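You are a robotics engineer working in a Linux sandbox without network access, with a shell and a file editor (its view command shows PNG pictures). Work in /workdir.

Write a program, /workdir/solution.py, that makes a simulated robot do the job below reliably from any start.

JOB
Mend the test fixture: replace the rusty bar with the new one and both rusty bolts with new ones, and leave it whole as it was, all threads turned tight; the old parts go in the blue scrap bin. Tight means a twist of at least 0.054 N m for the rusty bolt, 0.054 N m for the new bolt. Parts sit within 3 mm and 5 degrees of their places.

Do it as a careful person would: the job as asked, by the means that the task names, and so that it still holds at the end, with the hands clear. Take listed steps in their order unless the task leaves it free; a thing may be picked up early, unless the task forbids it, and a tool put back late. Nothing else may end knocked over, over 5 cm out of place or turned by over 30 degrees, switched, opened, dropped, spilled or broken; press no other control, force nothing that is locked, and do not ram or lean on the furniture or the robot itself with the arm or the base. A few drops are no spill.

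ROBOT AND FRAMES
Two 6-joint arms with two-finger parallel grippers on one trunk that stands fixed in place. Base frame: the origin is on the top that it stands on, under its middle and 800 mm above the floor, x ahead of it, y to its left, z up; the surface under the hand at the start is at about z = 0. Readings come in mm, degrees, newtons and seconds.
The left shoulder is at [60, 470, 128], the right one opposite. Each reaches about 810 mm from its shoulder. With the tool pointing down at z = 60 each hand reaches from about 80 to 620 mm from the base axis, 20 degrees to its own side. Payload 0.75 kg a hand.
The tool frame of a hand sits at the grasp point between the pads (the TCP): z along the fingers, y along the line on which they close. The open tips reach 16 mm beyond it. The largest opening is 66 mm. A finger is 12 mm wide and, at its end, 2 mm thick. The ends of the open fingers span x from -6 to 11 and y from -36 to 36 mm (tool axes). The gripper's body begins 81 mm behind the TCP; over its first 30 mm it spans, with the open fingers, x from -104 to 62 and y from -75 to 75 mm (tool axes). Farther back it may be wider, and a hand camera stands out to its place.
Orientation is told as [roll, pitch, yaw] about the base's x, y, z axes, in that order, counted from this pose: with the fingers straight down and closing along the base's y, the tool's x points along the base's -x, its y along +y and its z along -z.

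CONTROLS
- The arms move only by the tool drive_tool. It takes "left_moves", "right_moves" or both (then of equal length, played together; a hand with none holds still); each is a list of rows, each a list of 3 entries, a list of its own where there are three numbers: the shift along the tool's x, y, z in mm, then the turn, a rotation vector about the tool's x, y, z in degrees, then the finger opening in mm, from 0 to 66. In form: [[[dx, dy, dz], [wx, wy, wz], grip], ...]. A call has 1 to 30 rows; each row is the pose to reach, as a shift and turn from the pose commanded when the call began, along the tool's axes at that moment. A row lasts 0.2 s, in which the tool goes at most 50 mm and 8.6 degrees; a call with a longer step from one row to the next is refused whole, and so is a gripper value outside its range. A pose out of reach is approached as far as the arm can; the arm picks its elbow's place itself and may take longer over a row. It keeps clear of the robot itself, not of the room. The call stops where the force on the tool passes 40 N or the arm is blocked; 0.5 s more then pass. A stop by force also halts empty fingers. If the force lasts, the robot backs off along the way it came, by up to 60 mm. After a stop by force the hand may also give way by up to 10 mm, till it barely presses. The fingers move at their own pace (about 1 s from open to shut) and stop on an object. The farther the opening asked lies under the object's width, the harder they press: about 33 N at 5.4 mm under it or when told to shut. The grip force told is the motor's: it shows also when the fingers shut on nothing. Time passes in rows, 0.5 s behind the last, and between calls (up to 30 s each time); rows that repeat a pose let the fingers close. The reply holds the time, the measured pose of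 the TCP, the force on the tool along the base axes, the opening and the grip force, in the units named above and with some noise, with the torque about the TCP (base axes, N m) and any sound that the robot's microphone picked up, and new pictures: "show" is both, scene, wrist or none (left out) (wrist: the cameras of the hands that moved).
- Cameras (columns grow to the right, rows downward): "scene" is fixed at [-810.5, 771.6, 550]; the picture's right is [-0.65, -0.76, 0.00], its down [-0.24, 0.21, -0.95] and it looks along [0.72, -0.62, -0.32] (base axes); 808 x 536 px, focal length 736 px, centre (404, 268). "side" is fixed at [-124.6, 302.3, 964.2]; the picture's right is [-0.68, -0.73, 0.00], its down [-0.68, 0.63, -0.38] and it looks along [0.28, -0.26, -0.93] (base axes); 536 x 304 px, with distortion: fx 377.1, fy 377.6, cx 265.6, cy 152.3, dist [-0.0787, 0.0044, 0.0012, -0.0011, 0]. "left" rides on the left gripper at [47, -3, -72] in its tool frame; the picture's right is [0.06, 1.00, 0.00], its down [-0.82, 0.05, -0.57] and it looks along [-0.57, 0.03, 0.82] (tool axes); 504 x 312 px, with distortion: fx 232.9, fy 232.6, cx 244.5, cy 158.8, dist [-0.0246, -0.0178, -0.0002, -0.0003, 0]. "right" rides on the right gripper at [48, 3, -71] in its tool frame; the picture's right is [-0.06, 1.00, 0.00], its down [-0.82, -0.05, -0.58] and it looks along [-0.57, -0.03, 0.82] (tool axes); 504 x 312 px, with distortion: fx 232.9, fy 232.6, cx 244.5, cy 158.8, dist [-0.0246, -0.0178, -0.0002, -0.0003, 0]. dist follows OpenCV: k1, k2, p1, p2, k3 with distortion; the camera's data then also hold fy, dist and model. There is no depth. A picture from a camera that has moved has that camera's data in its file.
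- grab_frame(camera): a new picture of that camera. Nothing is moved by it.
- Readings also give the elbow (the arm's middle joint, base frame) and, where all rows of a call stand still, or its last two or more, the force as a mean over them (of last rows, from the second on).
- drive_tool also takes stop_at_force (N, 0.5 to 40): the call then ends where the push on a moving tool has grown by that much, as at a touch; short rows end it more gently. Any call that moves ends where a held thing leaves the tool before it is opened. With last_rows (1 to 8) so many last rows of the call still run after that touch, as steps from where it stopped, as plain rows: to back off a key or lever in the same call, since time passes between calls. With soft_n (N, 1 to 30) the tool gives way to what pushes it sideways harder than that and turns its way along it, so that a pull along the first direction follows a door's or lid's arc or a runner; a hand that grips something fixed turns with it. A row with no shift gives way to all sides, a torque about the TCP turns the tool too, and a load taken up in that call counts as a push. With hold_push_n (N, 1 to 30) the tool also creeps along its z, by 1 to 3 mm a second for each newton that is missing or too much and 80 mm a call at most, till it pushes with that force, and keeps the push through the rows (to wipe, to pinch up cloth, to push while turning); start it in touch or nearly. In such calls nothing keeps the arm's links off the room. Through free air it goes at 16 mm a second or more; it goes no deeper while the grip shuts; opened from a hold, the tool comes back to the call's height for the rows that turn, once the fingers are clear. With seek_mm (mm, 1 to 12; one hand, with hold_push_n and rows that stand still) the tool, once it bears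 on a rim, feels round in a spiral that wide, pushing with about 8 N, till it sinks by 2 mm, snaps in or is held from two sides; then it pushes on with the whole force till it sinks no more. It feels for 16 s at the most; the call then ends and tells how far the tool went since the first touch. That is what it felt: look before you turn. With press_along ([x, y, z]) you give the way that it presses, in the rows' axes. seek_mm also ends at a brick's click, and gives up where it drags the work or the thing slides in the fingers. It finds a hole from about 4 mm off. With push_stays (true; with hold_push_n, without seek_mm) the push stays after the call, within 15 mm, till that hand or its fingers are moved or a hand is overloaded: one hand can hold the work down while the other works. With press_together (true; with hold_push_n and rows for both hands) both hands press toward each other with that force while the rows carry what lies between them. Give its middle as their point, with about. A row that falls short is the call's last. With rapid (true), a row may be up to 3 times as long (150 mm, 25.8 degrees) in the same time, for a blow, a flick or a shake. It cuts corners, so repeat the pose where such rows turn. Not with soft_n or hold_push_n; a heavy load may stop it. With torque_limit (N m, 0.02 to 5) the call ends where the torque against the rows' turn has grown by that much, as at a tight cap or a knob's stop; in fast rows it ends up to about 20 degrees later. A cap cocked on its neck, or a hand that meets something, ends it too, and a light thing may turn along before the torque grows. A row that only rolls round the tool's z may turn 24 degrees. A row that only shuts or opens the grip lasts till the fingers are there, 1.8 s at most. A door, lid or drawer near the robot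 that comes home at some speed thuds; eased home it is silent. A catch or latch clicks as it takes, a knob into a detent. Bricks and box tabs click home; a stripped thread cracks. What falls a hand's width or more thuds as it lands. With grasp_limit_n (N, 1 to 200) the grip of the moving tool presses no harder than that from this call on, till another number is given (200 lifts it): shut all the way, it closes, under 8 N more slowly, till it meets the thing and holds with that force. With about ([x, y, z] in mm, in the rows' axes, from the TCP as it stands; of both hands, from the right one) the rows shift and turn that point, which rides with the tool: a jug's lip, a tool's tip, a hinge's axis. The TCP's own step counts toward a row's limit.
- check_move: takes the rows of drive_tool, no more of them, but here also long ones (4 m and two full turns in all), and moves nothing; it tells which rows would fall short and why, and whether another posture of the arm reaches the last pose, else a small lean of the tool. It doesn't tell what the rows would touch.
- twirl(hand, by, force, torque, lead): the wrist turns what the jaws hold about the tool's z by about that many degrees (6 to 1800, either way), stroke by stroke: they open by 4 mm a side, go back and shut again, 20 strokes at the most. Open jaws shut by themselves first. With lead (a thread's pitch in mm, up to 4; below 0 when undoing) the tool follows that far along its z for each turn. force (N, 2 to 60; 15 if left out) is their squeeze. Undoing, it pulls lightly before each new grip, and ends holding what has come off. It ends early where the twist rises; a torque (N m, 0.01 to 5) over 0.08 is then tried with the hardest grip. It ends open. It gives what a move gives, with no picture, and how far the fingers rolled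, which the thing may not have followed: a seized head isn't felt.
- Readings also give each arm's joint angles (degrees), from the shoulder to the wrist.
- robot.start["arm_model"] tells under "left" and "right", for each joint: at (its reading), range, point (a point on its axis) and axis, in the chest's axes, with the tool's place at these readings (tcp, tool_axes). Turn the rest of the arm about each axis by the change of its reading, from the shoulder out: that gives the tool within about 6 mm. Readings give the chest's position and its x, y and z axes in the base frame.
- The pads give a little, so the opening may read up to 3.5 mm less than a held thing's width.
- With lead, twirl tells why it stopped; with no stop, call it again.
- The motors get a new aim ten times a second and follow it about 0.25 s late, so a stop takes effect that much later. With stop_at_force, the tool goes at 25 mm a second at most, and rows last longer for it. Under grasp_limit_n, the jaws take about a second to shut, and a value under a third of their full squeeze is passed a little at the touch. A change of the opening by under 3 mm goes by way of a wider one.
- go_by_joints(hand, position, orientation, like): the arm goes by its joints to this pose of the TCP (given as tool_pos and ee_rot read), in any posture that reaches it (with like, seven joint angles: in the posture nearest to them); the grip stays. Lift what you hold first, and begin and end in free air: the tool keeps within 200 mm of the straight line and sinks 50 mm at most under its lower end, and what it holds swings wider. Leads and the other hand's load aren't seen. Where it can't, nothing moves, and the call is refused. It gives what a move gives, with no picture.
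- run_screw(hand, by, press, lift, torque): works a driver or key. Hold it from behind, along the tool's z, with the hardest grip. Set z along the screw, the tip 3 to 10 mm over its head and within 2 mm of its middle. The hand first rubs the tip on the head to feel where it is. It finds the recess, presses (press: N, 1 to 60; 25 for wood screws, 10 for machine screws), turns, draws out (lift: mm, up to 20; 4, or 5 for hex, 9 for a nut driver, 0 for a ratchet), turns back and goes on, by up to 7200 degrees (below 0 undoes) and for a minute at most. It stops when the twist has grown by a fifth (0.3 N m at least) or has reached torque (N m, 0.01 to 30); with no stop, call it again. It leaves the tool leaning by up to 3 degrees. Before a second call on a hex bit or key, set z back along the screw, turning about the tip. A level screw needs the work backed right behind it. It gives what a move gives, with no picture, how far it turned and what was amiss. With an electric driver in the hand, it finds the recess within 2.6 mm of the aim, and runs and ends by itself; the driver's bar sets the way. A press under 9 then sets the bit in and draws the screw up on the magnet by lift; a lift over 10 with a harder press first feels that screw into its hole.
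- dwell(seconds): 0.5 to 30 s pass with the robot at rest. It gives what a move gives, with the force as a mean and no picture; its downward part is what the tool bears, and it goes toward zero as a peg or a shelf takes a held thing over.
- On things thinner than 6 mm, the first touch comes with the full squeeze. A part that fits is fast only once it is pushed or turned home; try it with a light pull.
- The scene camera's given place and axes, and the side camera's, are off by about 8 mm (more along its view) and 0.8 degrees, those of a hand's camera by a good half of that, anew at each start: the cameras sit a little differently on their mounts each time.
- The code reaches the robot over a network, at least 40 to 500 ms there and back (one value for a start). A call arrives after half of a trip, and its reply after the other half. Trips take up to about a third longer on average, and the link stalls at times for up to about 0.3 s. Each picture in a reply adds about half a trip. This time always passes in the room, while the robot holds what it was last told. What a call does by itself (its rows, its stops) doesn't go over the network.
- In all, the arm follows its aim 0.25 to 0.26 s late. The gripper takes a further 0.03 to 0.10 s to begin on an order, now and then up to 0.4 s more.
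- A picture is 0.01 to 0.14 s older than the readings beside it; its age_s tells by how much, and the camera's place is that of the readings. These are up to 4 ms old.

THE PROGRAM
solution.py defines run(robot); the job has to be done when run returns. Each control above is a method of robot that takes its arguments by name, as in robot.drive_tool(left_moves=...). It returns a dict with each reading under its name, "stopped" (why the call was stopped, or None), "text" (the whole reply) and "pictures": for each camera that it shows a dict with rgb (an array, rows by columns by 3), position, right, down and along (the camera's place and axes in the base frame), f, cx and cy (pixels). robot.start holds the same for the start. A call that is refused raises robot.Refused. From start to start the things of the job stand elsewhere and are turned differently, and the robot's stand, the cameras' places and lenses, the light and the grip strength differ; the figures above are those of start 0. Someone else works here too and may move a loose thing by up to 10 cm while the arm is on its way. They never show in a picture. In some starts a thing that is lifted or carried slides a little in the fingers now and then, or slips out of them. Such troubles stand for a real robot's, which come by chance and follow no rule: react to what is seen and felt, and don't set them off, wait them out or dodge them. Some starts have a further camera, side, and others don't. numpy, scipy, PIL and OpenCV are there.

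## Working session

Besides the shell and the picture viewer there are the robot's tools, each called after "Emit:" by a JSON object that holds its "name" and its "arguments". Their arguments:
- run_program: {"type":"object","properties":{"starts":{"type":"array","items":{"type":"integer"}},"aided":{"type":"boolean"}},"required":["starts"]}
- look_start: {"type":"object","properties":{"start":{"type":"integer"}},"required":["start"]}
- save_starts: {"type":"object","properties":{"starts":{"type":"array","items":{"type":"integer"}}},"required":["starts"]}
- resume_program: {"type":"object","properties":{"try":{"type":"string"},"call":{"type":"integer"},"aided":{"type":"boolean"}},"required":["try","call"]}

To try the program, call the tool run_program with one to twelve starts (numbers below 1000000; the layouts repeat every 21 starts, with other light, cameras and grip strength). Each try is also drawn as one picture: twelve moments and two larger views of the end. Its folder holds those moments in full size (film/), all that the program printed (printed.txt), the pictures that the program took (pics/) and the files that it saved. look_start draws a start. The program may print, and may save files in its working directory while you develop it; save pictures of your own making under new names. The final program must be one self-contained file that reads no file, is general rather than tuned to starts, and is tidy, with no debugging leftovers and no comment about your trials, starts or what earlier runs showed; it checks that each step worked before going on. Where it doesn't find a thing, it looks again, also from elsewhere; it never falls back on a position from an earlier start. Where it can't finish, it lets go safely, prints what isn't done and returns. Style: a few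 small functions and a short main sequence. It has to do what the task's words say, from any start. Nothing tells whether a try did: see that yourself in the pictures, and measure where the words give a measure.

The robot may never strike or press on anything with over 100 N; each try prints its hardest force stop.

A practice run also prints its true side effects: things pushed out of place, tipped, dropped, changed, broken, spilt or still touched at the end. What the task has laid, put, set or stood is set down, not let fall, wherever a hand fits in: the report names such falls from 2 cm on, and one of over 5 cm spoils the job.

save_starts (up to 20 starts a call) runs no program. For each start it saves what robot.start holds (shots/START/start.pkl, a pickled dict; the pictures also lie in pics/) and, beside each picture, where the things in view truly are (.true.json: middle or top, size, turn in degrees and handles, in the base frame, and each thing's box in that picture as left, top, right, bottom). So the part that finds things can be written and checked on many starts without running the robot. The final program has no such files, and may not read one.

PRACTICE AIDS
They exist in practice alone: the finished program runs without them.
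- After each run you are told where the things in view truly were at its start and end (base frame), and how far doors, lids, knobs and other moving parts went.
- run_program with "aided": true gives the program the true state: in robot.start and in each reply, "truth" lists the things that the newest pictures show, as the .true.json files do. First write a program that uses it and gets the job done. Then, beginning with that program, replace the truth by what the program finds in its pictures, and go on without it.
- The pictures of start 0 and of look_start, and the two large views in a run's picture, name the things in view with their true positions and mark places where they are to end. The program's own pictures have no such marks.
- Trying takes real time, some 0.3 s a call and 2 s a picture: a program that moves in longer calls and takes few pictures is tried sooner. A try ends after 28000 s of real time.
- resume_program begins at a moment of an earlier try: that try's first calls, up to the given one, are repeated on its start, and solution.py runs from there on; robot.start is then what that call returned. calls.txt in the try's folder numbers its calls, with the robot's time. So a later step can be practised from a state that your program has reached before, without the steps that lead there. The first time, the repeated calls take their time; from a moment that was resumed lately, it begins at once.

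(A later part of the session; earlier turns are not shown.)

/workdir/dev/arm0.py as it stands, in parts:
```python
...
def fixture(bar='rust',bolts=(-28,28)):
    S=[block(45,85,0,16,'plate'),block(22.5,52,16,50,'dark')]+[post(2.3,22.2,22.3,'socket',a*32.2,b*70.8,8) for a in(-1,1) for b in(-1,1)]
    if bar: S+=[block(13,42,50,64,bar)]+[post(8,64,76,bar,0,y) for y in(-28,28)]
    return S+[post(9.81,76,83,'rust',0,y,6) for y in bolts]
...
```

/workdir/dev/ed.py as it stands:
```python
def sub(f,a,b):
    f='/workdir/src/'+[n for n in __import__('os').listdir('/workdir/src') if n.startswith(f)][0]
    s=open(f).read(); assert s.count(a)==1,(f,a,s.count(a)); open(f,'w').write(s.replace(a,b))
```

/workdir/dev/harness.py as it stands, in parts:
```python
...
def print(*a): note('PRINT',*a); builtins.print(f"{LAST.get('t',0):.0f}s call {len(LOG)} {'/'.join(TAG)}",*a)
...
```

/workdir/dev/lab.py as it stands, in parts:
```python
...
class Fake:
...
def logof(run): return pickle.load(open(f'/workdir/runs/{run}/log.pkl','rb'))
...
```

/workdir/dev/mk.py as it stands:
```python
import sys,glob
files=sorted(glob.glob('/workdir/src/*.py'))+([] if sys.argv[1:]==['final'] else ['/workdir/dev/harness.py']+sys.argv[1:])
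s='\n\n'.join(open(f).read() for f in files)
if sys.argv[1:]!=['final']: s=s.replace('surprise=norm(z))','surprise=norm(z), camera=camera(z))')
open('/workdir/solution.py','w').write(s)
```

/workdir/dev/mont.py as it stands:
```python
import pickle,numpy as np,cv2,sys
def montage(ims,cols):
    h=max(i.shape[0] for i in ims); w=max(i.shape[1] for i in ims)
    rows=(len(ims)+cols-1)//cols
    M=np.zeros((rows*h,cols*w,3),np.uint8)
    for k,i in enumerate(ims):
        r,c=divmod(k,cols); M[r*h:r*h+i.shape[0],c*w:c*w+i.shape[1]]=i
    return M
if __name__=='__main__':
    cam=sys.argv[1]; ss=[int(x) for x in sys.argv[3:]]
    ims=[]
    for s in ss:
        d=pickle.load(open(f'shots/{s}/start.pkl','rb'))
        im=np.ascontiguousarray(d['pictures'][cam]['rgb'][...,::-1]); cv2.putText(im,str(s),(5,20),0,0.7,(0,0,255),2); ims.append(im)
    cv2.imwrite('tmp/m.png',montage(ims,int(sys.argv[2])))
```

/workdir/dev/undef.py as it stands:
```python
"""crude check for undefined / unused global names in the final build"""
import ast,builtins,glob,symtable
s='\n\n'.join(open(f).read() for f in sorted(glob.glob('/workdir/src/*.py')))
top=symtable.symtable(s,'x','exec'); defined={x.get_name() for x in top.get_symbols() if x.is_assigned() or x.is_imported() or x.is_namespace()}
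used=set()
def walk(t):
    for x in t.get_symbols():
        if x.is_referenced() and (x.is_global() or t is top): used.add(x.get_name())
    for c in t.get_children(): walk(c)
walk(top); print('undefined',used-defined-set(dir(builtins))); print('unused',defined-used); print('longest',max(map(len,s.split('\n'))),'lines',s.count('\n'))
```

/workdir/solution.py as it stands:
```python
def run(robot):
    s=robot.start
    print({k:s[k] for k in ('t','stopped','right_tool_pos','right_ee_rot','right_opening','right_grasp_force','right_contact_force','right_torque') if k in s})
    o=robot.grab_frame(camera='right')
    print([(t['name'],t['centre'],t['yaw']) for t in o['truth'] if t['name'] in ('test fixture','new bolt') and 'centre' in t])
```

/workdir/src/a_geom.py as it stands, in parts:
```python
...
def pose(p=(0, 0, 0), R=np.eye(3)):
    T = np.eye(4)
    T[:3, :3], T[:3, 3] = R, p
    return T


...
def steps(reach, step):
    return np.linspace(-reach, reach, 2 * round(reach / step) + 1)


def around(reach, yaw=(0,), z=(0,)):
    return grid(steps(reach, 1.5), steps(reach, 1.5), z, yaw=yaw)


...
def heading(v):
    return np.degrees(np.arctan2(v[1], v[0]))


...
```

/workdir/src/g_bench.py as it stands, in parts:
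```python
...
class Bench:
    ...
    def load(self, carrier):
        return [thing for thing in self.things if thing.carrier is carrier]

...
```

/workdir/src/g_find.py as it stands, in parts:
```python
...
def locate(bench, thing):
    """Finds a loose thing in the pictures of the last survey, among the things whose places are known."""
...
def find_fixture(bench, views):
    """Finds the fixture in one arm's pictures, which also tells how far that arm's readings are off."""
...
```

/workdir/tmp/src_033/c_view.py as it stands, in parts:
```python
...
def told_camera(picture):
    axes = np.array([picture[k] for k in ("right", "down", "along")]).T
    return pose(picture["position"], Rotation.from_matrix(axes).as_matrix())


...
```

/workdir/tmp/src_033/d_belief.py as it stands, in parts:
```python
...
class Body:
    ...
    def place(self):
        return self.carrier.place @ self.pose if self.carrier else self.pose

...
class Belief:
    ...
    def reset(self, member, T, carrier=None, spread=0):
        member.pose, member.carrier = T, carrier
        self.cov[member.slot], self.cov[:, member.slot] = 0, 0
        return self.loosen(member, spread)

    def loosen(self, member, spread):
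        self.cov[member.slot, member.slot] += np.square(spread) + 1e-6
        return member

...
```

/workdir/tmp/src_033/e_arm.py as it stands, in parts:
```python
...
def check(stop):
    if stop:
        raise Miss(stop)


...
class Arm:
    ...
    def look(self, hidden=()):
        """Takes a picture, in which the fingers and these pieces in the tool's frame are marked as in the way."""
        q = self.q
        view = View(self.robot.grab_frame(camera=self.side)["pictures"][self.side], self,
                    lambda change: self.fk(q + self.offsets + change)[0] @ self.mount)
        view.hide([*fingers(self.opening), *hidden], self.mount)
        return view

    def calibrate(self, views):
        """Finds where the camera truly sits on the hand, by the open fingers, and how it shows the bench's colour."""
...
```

View /workdir/tmp/m.png

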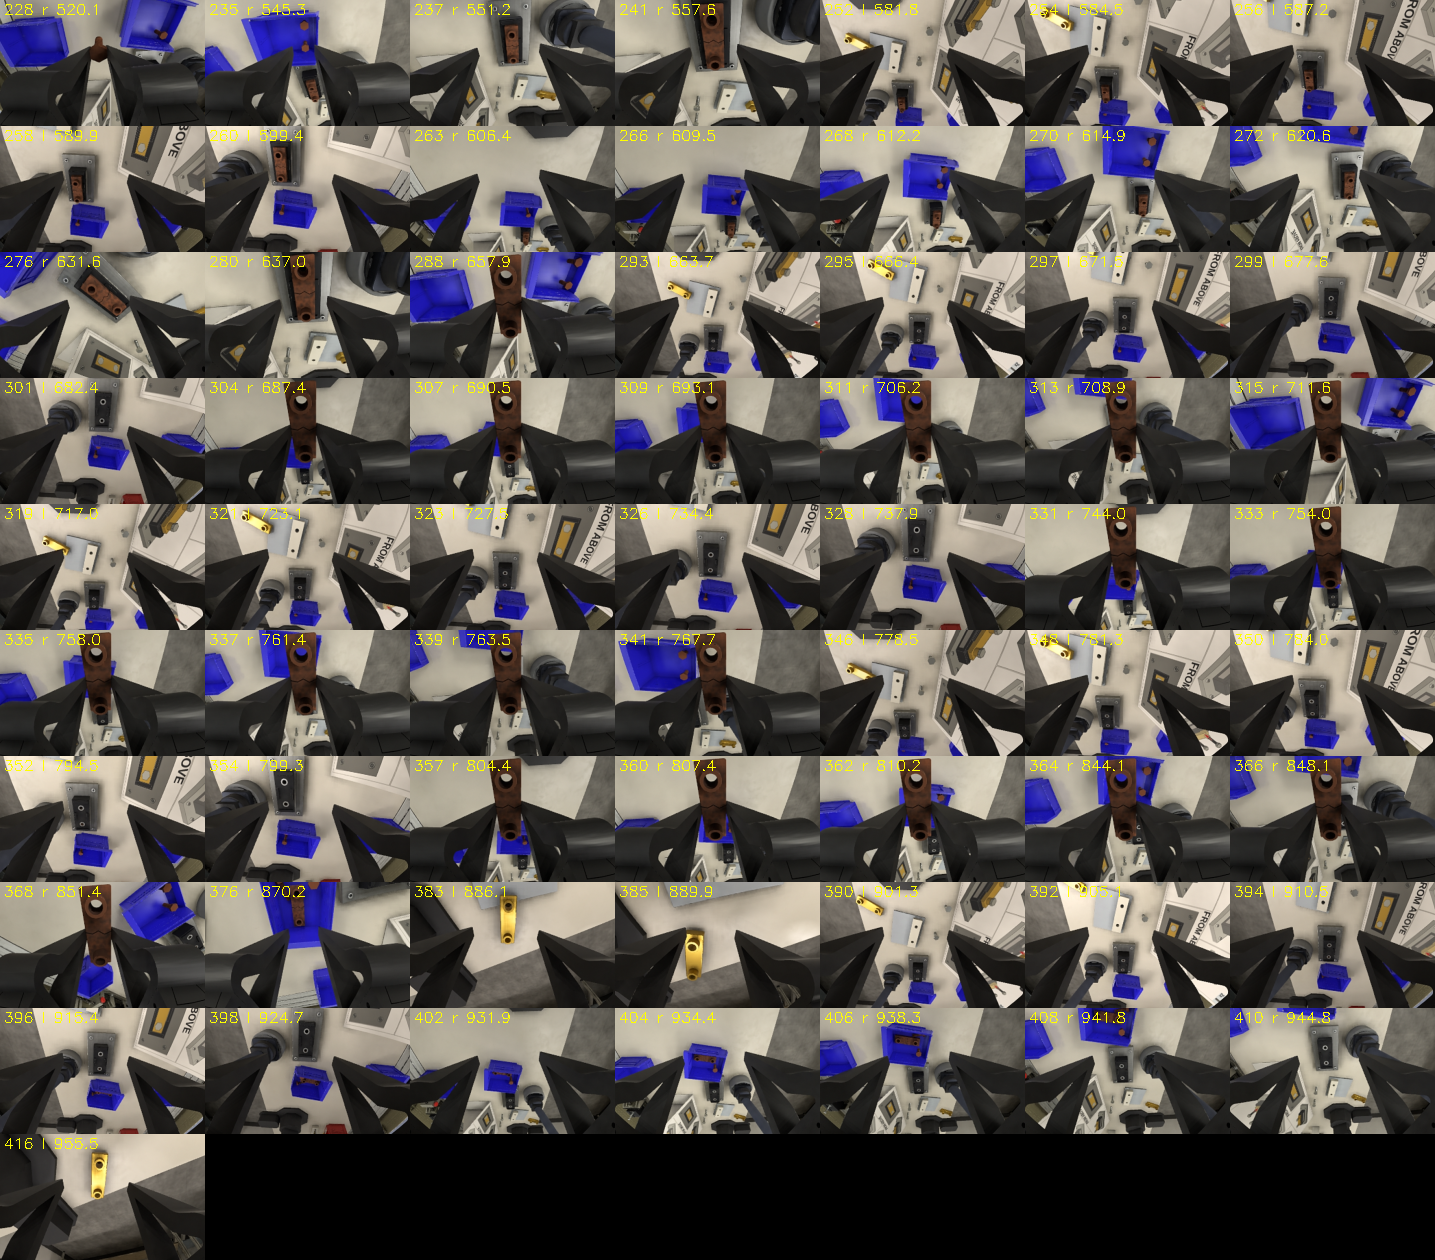

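```bash
cd /workdir; grep -h "fit[0-9]* scrap bin\|poor[0-9]* scrap bin" runs/0{25,27,28,29,30,31,33,35}*/out.txt | python -c "
import sys,re,numpy as np
o=sorted((float(m[1]),int(m[2])) for l in sys.stdin if (m:=re.search(r'bin (\S+)/(\d+)/',l)))
print(len(o),o[:14],np.percentile([a for a,b in o],[10,50,90]))"; grep "scrap bin" runs/035_start132/out.txt | cut -c1-130; grep -h "^.*PRINT Trouble" runs/0{24,25,27,28,29,30,31,33,35}*/out.txt | sed 's/.*Trouble: //; s/row [0-9]*//' | cut -c1-70 | sort | uniq -c | sort -rn; grep -B3 -A6 " stroke .*, \(0.0\|0.1\|8.8\|9.8\|10.5\)\] \[" runs/0{24,25,27,28,29,30,31,33,35}*/out.txt | cut -c6-140 | grep -v "fit\|settle" | head -50
```

```text
151 [(0.62, 164), (0.77, 147), (0.79, 84), (0.79, 119), (0.79, 119), (0.8, 104), (0.8, 105), (0.8, 108), (0.81, 77), (0.81, 82), (0.81, 84), (0.81, 87), (0.81, 87), (0.81, 90)] [0.81 0.84 0.86]
  53.6   24     located scrap bin at [ 144.5 -137.5    0. ] -100 0.0
 246.2   98     fit26 scrap bin 0.79/119/0.7 d [-1.9  0.2  0.4] at [ 144.7 -139.7   -0. ] -100 0.0
 246.2   98 > set_down rusty bolt scrap bin
 431.6  183     fit30 scrap bin 0.82/120/0.3 d [-1.9  1.1  0.2] at [ 145.4 -138.4    0. ] -100 0.0
 431.6  183 > set_down rusty bolt scrap bin
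 469.8  202     fit34 scrap bin 0.81/115/1.0 d [-2.1  0.  -0.6] at [ 145.6 -139.5    0. ] -100 0.0
 469.8  202 > set_down rusty bar scrap bin
     20 out of reach.
     17 the new bar is not where it was seen.
     16 injected.
      8 stopped in  (left hand): the held thing left the tool; the commanded p
      8 no grasp of the rusty bar suits its place.
      7 there is no room for a look.
      7 something is in the way.
      5 the new bar is not seen in the fingers.
      5 the fixture is not where it was.
      5 stopped in  (right hand): the held thing left the tool; the commanded 
      3 there is no room to take hold of the rusty bar.
      3 the rusty bar is not where it was seen.
      3 the fingers have not closed on the new bar.
      2 there is no room to take hold of the new bar.
      2 the new bolt is not where it was seen.
      2 the fingers have not closed on the bolt's head.
      2 stopped in  (right hand): the force on the tool passed its limit at 46
      2 stopped in  (left hand): the force on the tool passed its limit at 40 
      1 the rusty bolt is not seen in the fingers.
      1 the rusty bar is not seen in the fingers.
      1 the new bolt is not in its hole.
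      1 the fixture is not to be seen.
      1 stopped in  (right hand): the force on the tool passed its limit at 52
      1 stopped in  (right hand): the force on the tool passed its limit at 43
      1 stopped in  (left hand): the force on the tool passed its limit at 41 
024_start51/out.txt- 908.7  408     stroke 4 [ 0.1 -0.5 -0.3] [16.2, 16.2] [ 1. -1. -0.] 0.04
024_start51/out.txt: 920.4  413     stroke 5 [-9.1  6.9  3.2] [16.3, 0.0] [-1.  4. -1.] 0.03
024_start51/out.txt- 933.9  420   ! ['stroke'] ['stopped in row 4 (right hand): the torque grew by the amount asked; the commanded pose
024_start51/out.txt- 933.9  420     stroke 7 [ 0.3 -0.4  0.3] [17.9, 16.6] [-0. -1.  0.] 0.07
024_start51/out.txt- 936.8  422     go [-0.8  1.8  6.6  0.8  0.1  0.1] F [0.4 8.5 2.5] Tz -0.05 op 29.6
024_start51/out.txt- 936.8  422 > view_head right new bolt
024_start51/out.txt- 939.0  423     go [ 0.8  0.9  7.6  0.8 -0.2 -0.3] F [0.6 7.  1.7] Tz 0.01 op 39.5

025_start70/out.txt- 793.1  384     stroke 5 [-0.1  1.  -0.2] [18.2, 18.2] [ 1. -4. -1.] -0.05
025_start70/out.txt- 800.3  387     stroke 3 [-0.3  1.4  0.1] [16.3, 16.5] [ 1. 11.  0.] 0.03
025_start70/out.txt- 807.3  390   ! ['stroke'] ['stopped in row 8 (right hand): the torque grew by the amount asked; the commanded pose
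025_start70/out.txt: 807.3  390     stroke 3 [-9.9  0.6  2.4] [16.5, 8.8] [-2. -2.  0.] -0.03
025_start70/out.txt- 810.1  392     go [ 0.3  0.7  3.9  0.3 -0.3  0.1] F [ 1.  11.8  2.7] Tz 0.03 op 29.4
025_start70/out.txt- 810.1  392 > view_head right new bolt
025_start70/out.txt- 816.3  394     go [ 7.1 -0.4  0.9  0.1 -0.3 -0.4] F [ 1.5 10.1  3.3] Tz -0.01 op 39.5
025_start70/out.txt- 818.0  395     go [ 3.1 -1.8  3.7  0.4 -0.3  0.1] F [-0.2 -1.4 -2.1] Tz -0.01 op 39.5

027_start60/out.txt-1096.1  517     stroke 3 [ 0.3  0.2 -0.2] [16.1, 16.1] [1. 3. 0.] 0.01
027_start60/out.txt-1104.5  520     stroke 3 [-0.3  1.  -0.6] [16.4, 16.4] [ 1. 10.  0.] 0.04
027_start60/out.txt-1112.7  523   ! ['stroke'] ['stopped in row 8 (right hand): the torque grew by the amount asked; the commanded pose
027_start60/out.txt:1112.7  523     stroke 3 [-9.6  1.1 -0.2] [16.4, 10.5] [-1.  0.  3.] -0.05
027_start60/out.txt-1115.8  525     go [ 0.9 -0.1  7.7  1.  -0.4  0.1] F [ 0.  -2.4 -2.2] Tz 0.03 op 30.2
027_start60/out.txt-1163.8  551     gauge 26 rise 0.2 finger 16.7 Fmax 0.9 T[([120.0, 2.0, 63.0], 43.0, 0)]
027_start60/out.txt-1163.8  551 > wrench right new bolt 105 -80 0.13

031_start104/out.txt- 125.4   54     stroke 4 [ 0.1 -0.3  1.4] [18.8, 18.8] [-0. -3.  0.] 0.02
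031_start104/out.txt- 137.9   61   ! ['stroke'] ['stopped in row 8 (right hand): the held thing left the tool; the commanded pose is no
031_start104/out.txt: 137.9   61     stroke 7 [-11.  -2.  -0.] [17.3, 0.1] [-1.  2. -0.] 0.01
031_start104/out.txt- 142.4   63     go [ 0.2  0.8  7.1  0.5 -0.1 -0.2] F [-0.7 -6.  -1.9] Tz -0.01 op 30.1
031_start104/out.txt- 150.8   68     stroke 7 [0.6 3.  1.3] [16.3, 16.2] [ 0.  9. -1.] -0.03
031_start104/out.txt- 162.1   74     stroke 6 [1.  2.5 1.7] [16.3, 16.3] [-0.  3. -0.] -0.02

033_start111/out.txt- 969.5  484     stroke 3 [ 0.6 -0.4  0.1] [16.2, 16.2] [-1. -6. -0.] -0.03
033_start111/out.txt- 976.5  487     stroke 3 [ 0.2 -0.2 -0.2] [16.2, 16.2] [0. 2. 2.] 0.04
033_start111/out.txt- 983.2  490   ! ['stroke'] ['stopped in row 8 (right hand): the torque grew by the amount asked; the commanded pos
033_start111/out.txt: 983.2  490     stroke 3 [-10.2   0.6   1.1] [16.4, 9.8] [-2. -2.  1.] 0.01
033_start111/out.txt- 985.8  492     go [ 1.   1.7  5.3  1.1 -0.5  0.1] F [1.  9.  1.3] Tz 0.01 op 29.8
033_start111/out.txt-1026.8  516     gauge 24 rise 0.1 finger 16.7 Fmax 8.5 T[]
033_start111/out.txt-1026.8  516 > wrench right new bolt 105 -80 0.13
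```

```bash
cd /workdir/dev; python - <<'E'
from ed import sub
sub('i_bolts','''    if "torque" not in stop and "held thing" not in stop:
        check(stop)
    return "torque" in stop''','''    if "torque" not in stop:
        check(stop or "the fingers have slipped off the bolt's head" * (arm.opening < 14))
    return "torque" in stop''')
E
cat > t85.py <<'E'
from lab import *
run='034_start132'
st=logof('035_start132')[0]; b=Bench(Fake(st))
def view(n,opening):
    f=glob.glob(f'/workdir/runs/{run}/pics/{n:03d}_*t.json')[0]; side=f.split('_')[-1][:-5]; A=getattr(b,side)
    p=json.load(open(f)); p['rgb']=cv2.imread(f[:-4]+'png')[...,::-1]
    A.q=A.ik(told_camera(p)@inv(M0[side]),np.array([60.,0,90,0,80,0])); A.opening=opening; A.robot.pic=p
    return A.look()
M0={A.side:A.mount for A in b.arms}
N=sorted(int(os.path.basename(f)[:3]) for f in glob.glob(f'/workdir/runs/{run}/pics/*t.json'))[2:]
b.belief.loosen(b.fixture,[100,100,0,0,0,30]); b.views=[]
for k,A in enumerate(b.arms):
    V=[view(n,66) for n in N[5*k:5*k+5]]; A.calibrate(V); find_fixture(b,V); b.views+=V; print(A.offsets,b.fixture.place[:3,3])
locate(b,b.bin); print(b.bin.place[:3,3],heading(b.bin.place[:3,0]))
b.belief.loosen(b.right,[.3,.3,.3,.6,.6,.6]); b.belief.loosen(b.bin,3*LEVEL)
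def bins():
  for n in (228,288,315,341,368):
    f=b.fit(b.bin,view(n,17 if n==228 else 26),around(9,steps(4,4))); print(n,round(f.share,2),f.length,round(f.surprise,1),f.pose[:3,3],round(heading(f.pose[:3,0])))
bins()
b.belief.reset(b.old_bar,UNKNOWN); [b.belief.reset(x,UNKNOWN,b.bin) for x in b.old_bolts]
b.belief.loosen(b.fixture,[100,100,0,0,0,30]); b.views=[]
for A,ns in zip(b.arms,((252,254,256,258,260),(263,266,268,270,272))):
    b.belief.loosen(A,[.5,.5,.5,1,1,1]); V=[view(n,66) for n in ns]; find_fixture(b,V); b.views+=V; print(A.offsets,b.fixture.place[:3,3],heading(b.fixture.place[:3,0]))
bins()
locate(b,b.old_bar); print(b.old_bar.place)
E
time python t85.py
```

```text
[ 0.11 -1.08  1.1  -3.09 -0.01 -0.46] [123.63  36.47  -0.  ]
[-0.09 -0.62  0.89 -0.46 -0.6   1.97] [119.03  33.14   0.  ]
[ 144.5 -136.     0. ] -100.00000000000001
228 0.83 120 1.5 [ 143.27 -140.52   -0.  ] -100
288 0.82 113 1.5 [ 143.51 -140.38   -0.  ] -100
315 0.83 122 1.4 [ 142.3  -139.47   -0.  ] -100
341 0.76 134 1.9 [ 144.67 -139.57   -0.  ] -100
368 0.86 123 0.7 [ 144.16 -138.07   -0.  ] -100
[ 0.48 -0.76  0.16 -4.82 -0.26 -0.51] [132.49  31.48  -0.  ] 0.12668291416474745
[-0.25 -1.12  0.14 -2.81  0.26  2.23] [134.42  30.84  -0.  ] 0.24733022064610252
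228 0.4 126 6.4 [ 153.36 -142.89   -0.  ] -102
288 0.32 115 2.0 [ 149.65 -142.41    0.  ] -99
315 0.79 122 4.7 [ 155.76 -147.41   -0.  ] -101
341 0.38 135 2.9 [ 154.56 -135.51   -0.  ] -100
368 0.78 120 5.4 [ 152.89 -146.58   -0.  ] -100
[[  1.     0.    -0.09 134.  ]
 [  0.     1.     0.    32.  ]
 [  0.09   0.     1.    63.  ]
 [  0.     0.     0.     1.  ]]
real	0m42.408s
user	0m42.123s
sys	0m0.428s
```

```bash
cd /workdir/dev; python - <<'E'
from ed import sub
sub('h_job','''3 * LEVEL, around(9, steps(4, 4))):''','''6 * LEVEL, around(21, steps(4, 4))):''')
E
sed -i 's/around(9,steps(4,4))/around(21,steps(4,4))/; s/3\*LEVEL/6*LEVEL/' t85.py; python t85.py | tail -n 11 | head -7; cd ..; python dev/mk.py final; python dev/undef.py; cp -r src tmp/src_037
```

```text
[ 0.48 -0.76  0.16 -4.82 -0.26 -0.51] [132.49  31.48  -0.  ] 0.12668291416474745
[-0.25 -1.12  0.14 -2.81  0.26  2.23] [134.42  30.84  -0.  ] 0.24733022064610252
228 0.77 118 2.6 [ 158.81 -144.29    0.  ] -100
288 0.81 108 2.4 [ 159.12 -144.11    0.  ] -100
315 0.79 122 4.1 [ 155.95 -147.65   -0.  ] -101
341 0.56 138 3.6 [ 166.16 -138.17    0.  ] -101
368 0.76 120 4.8 [ 153.28 -146.71   -0.  ] -100
undefined set()
unused {'run'}
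longest 133 lines 1558
```

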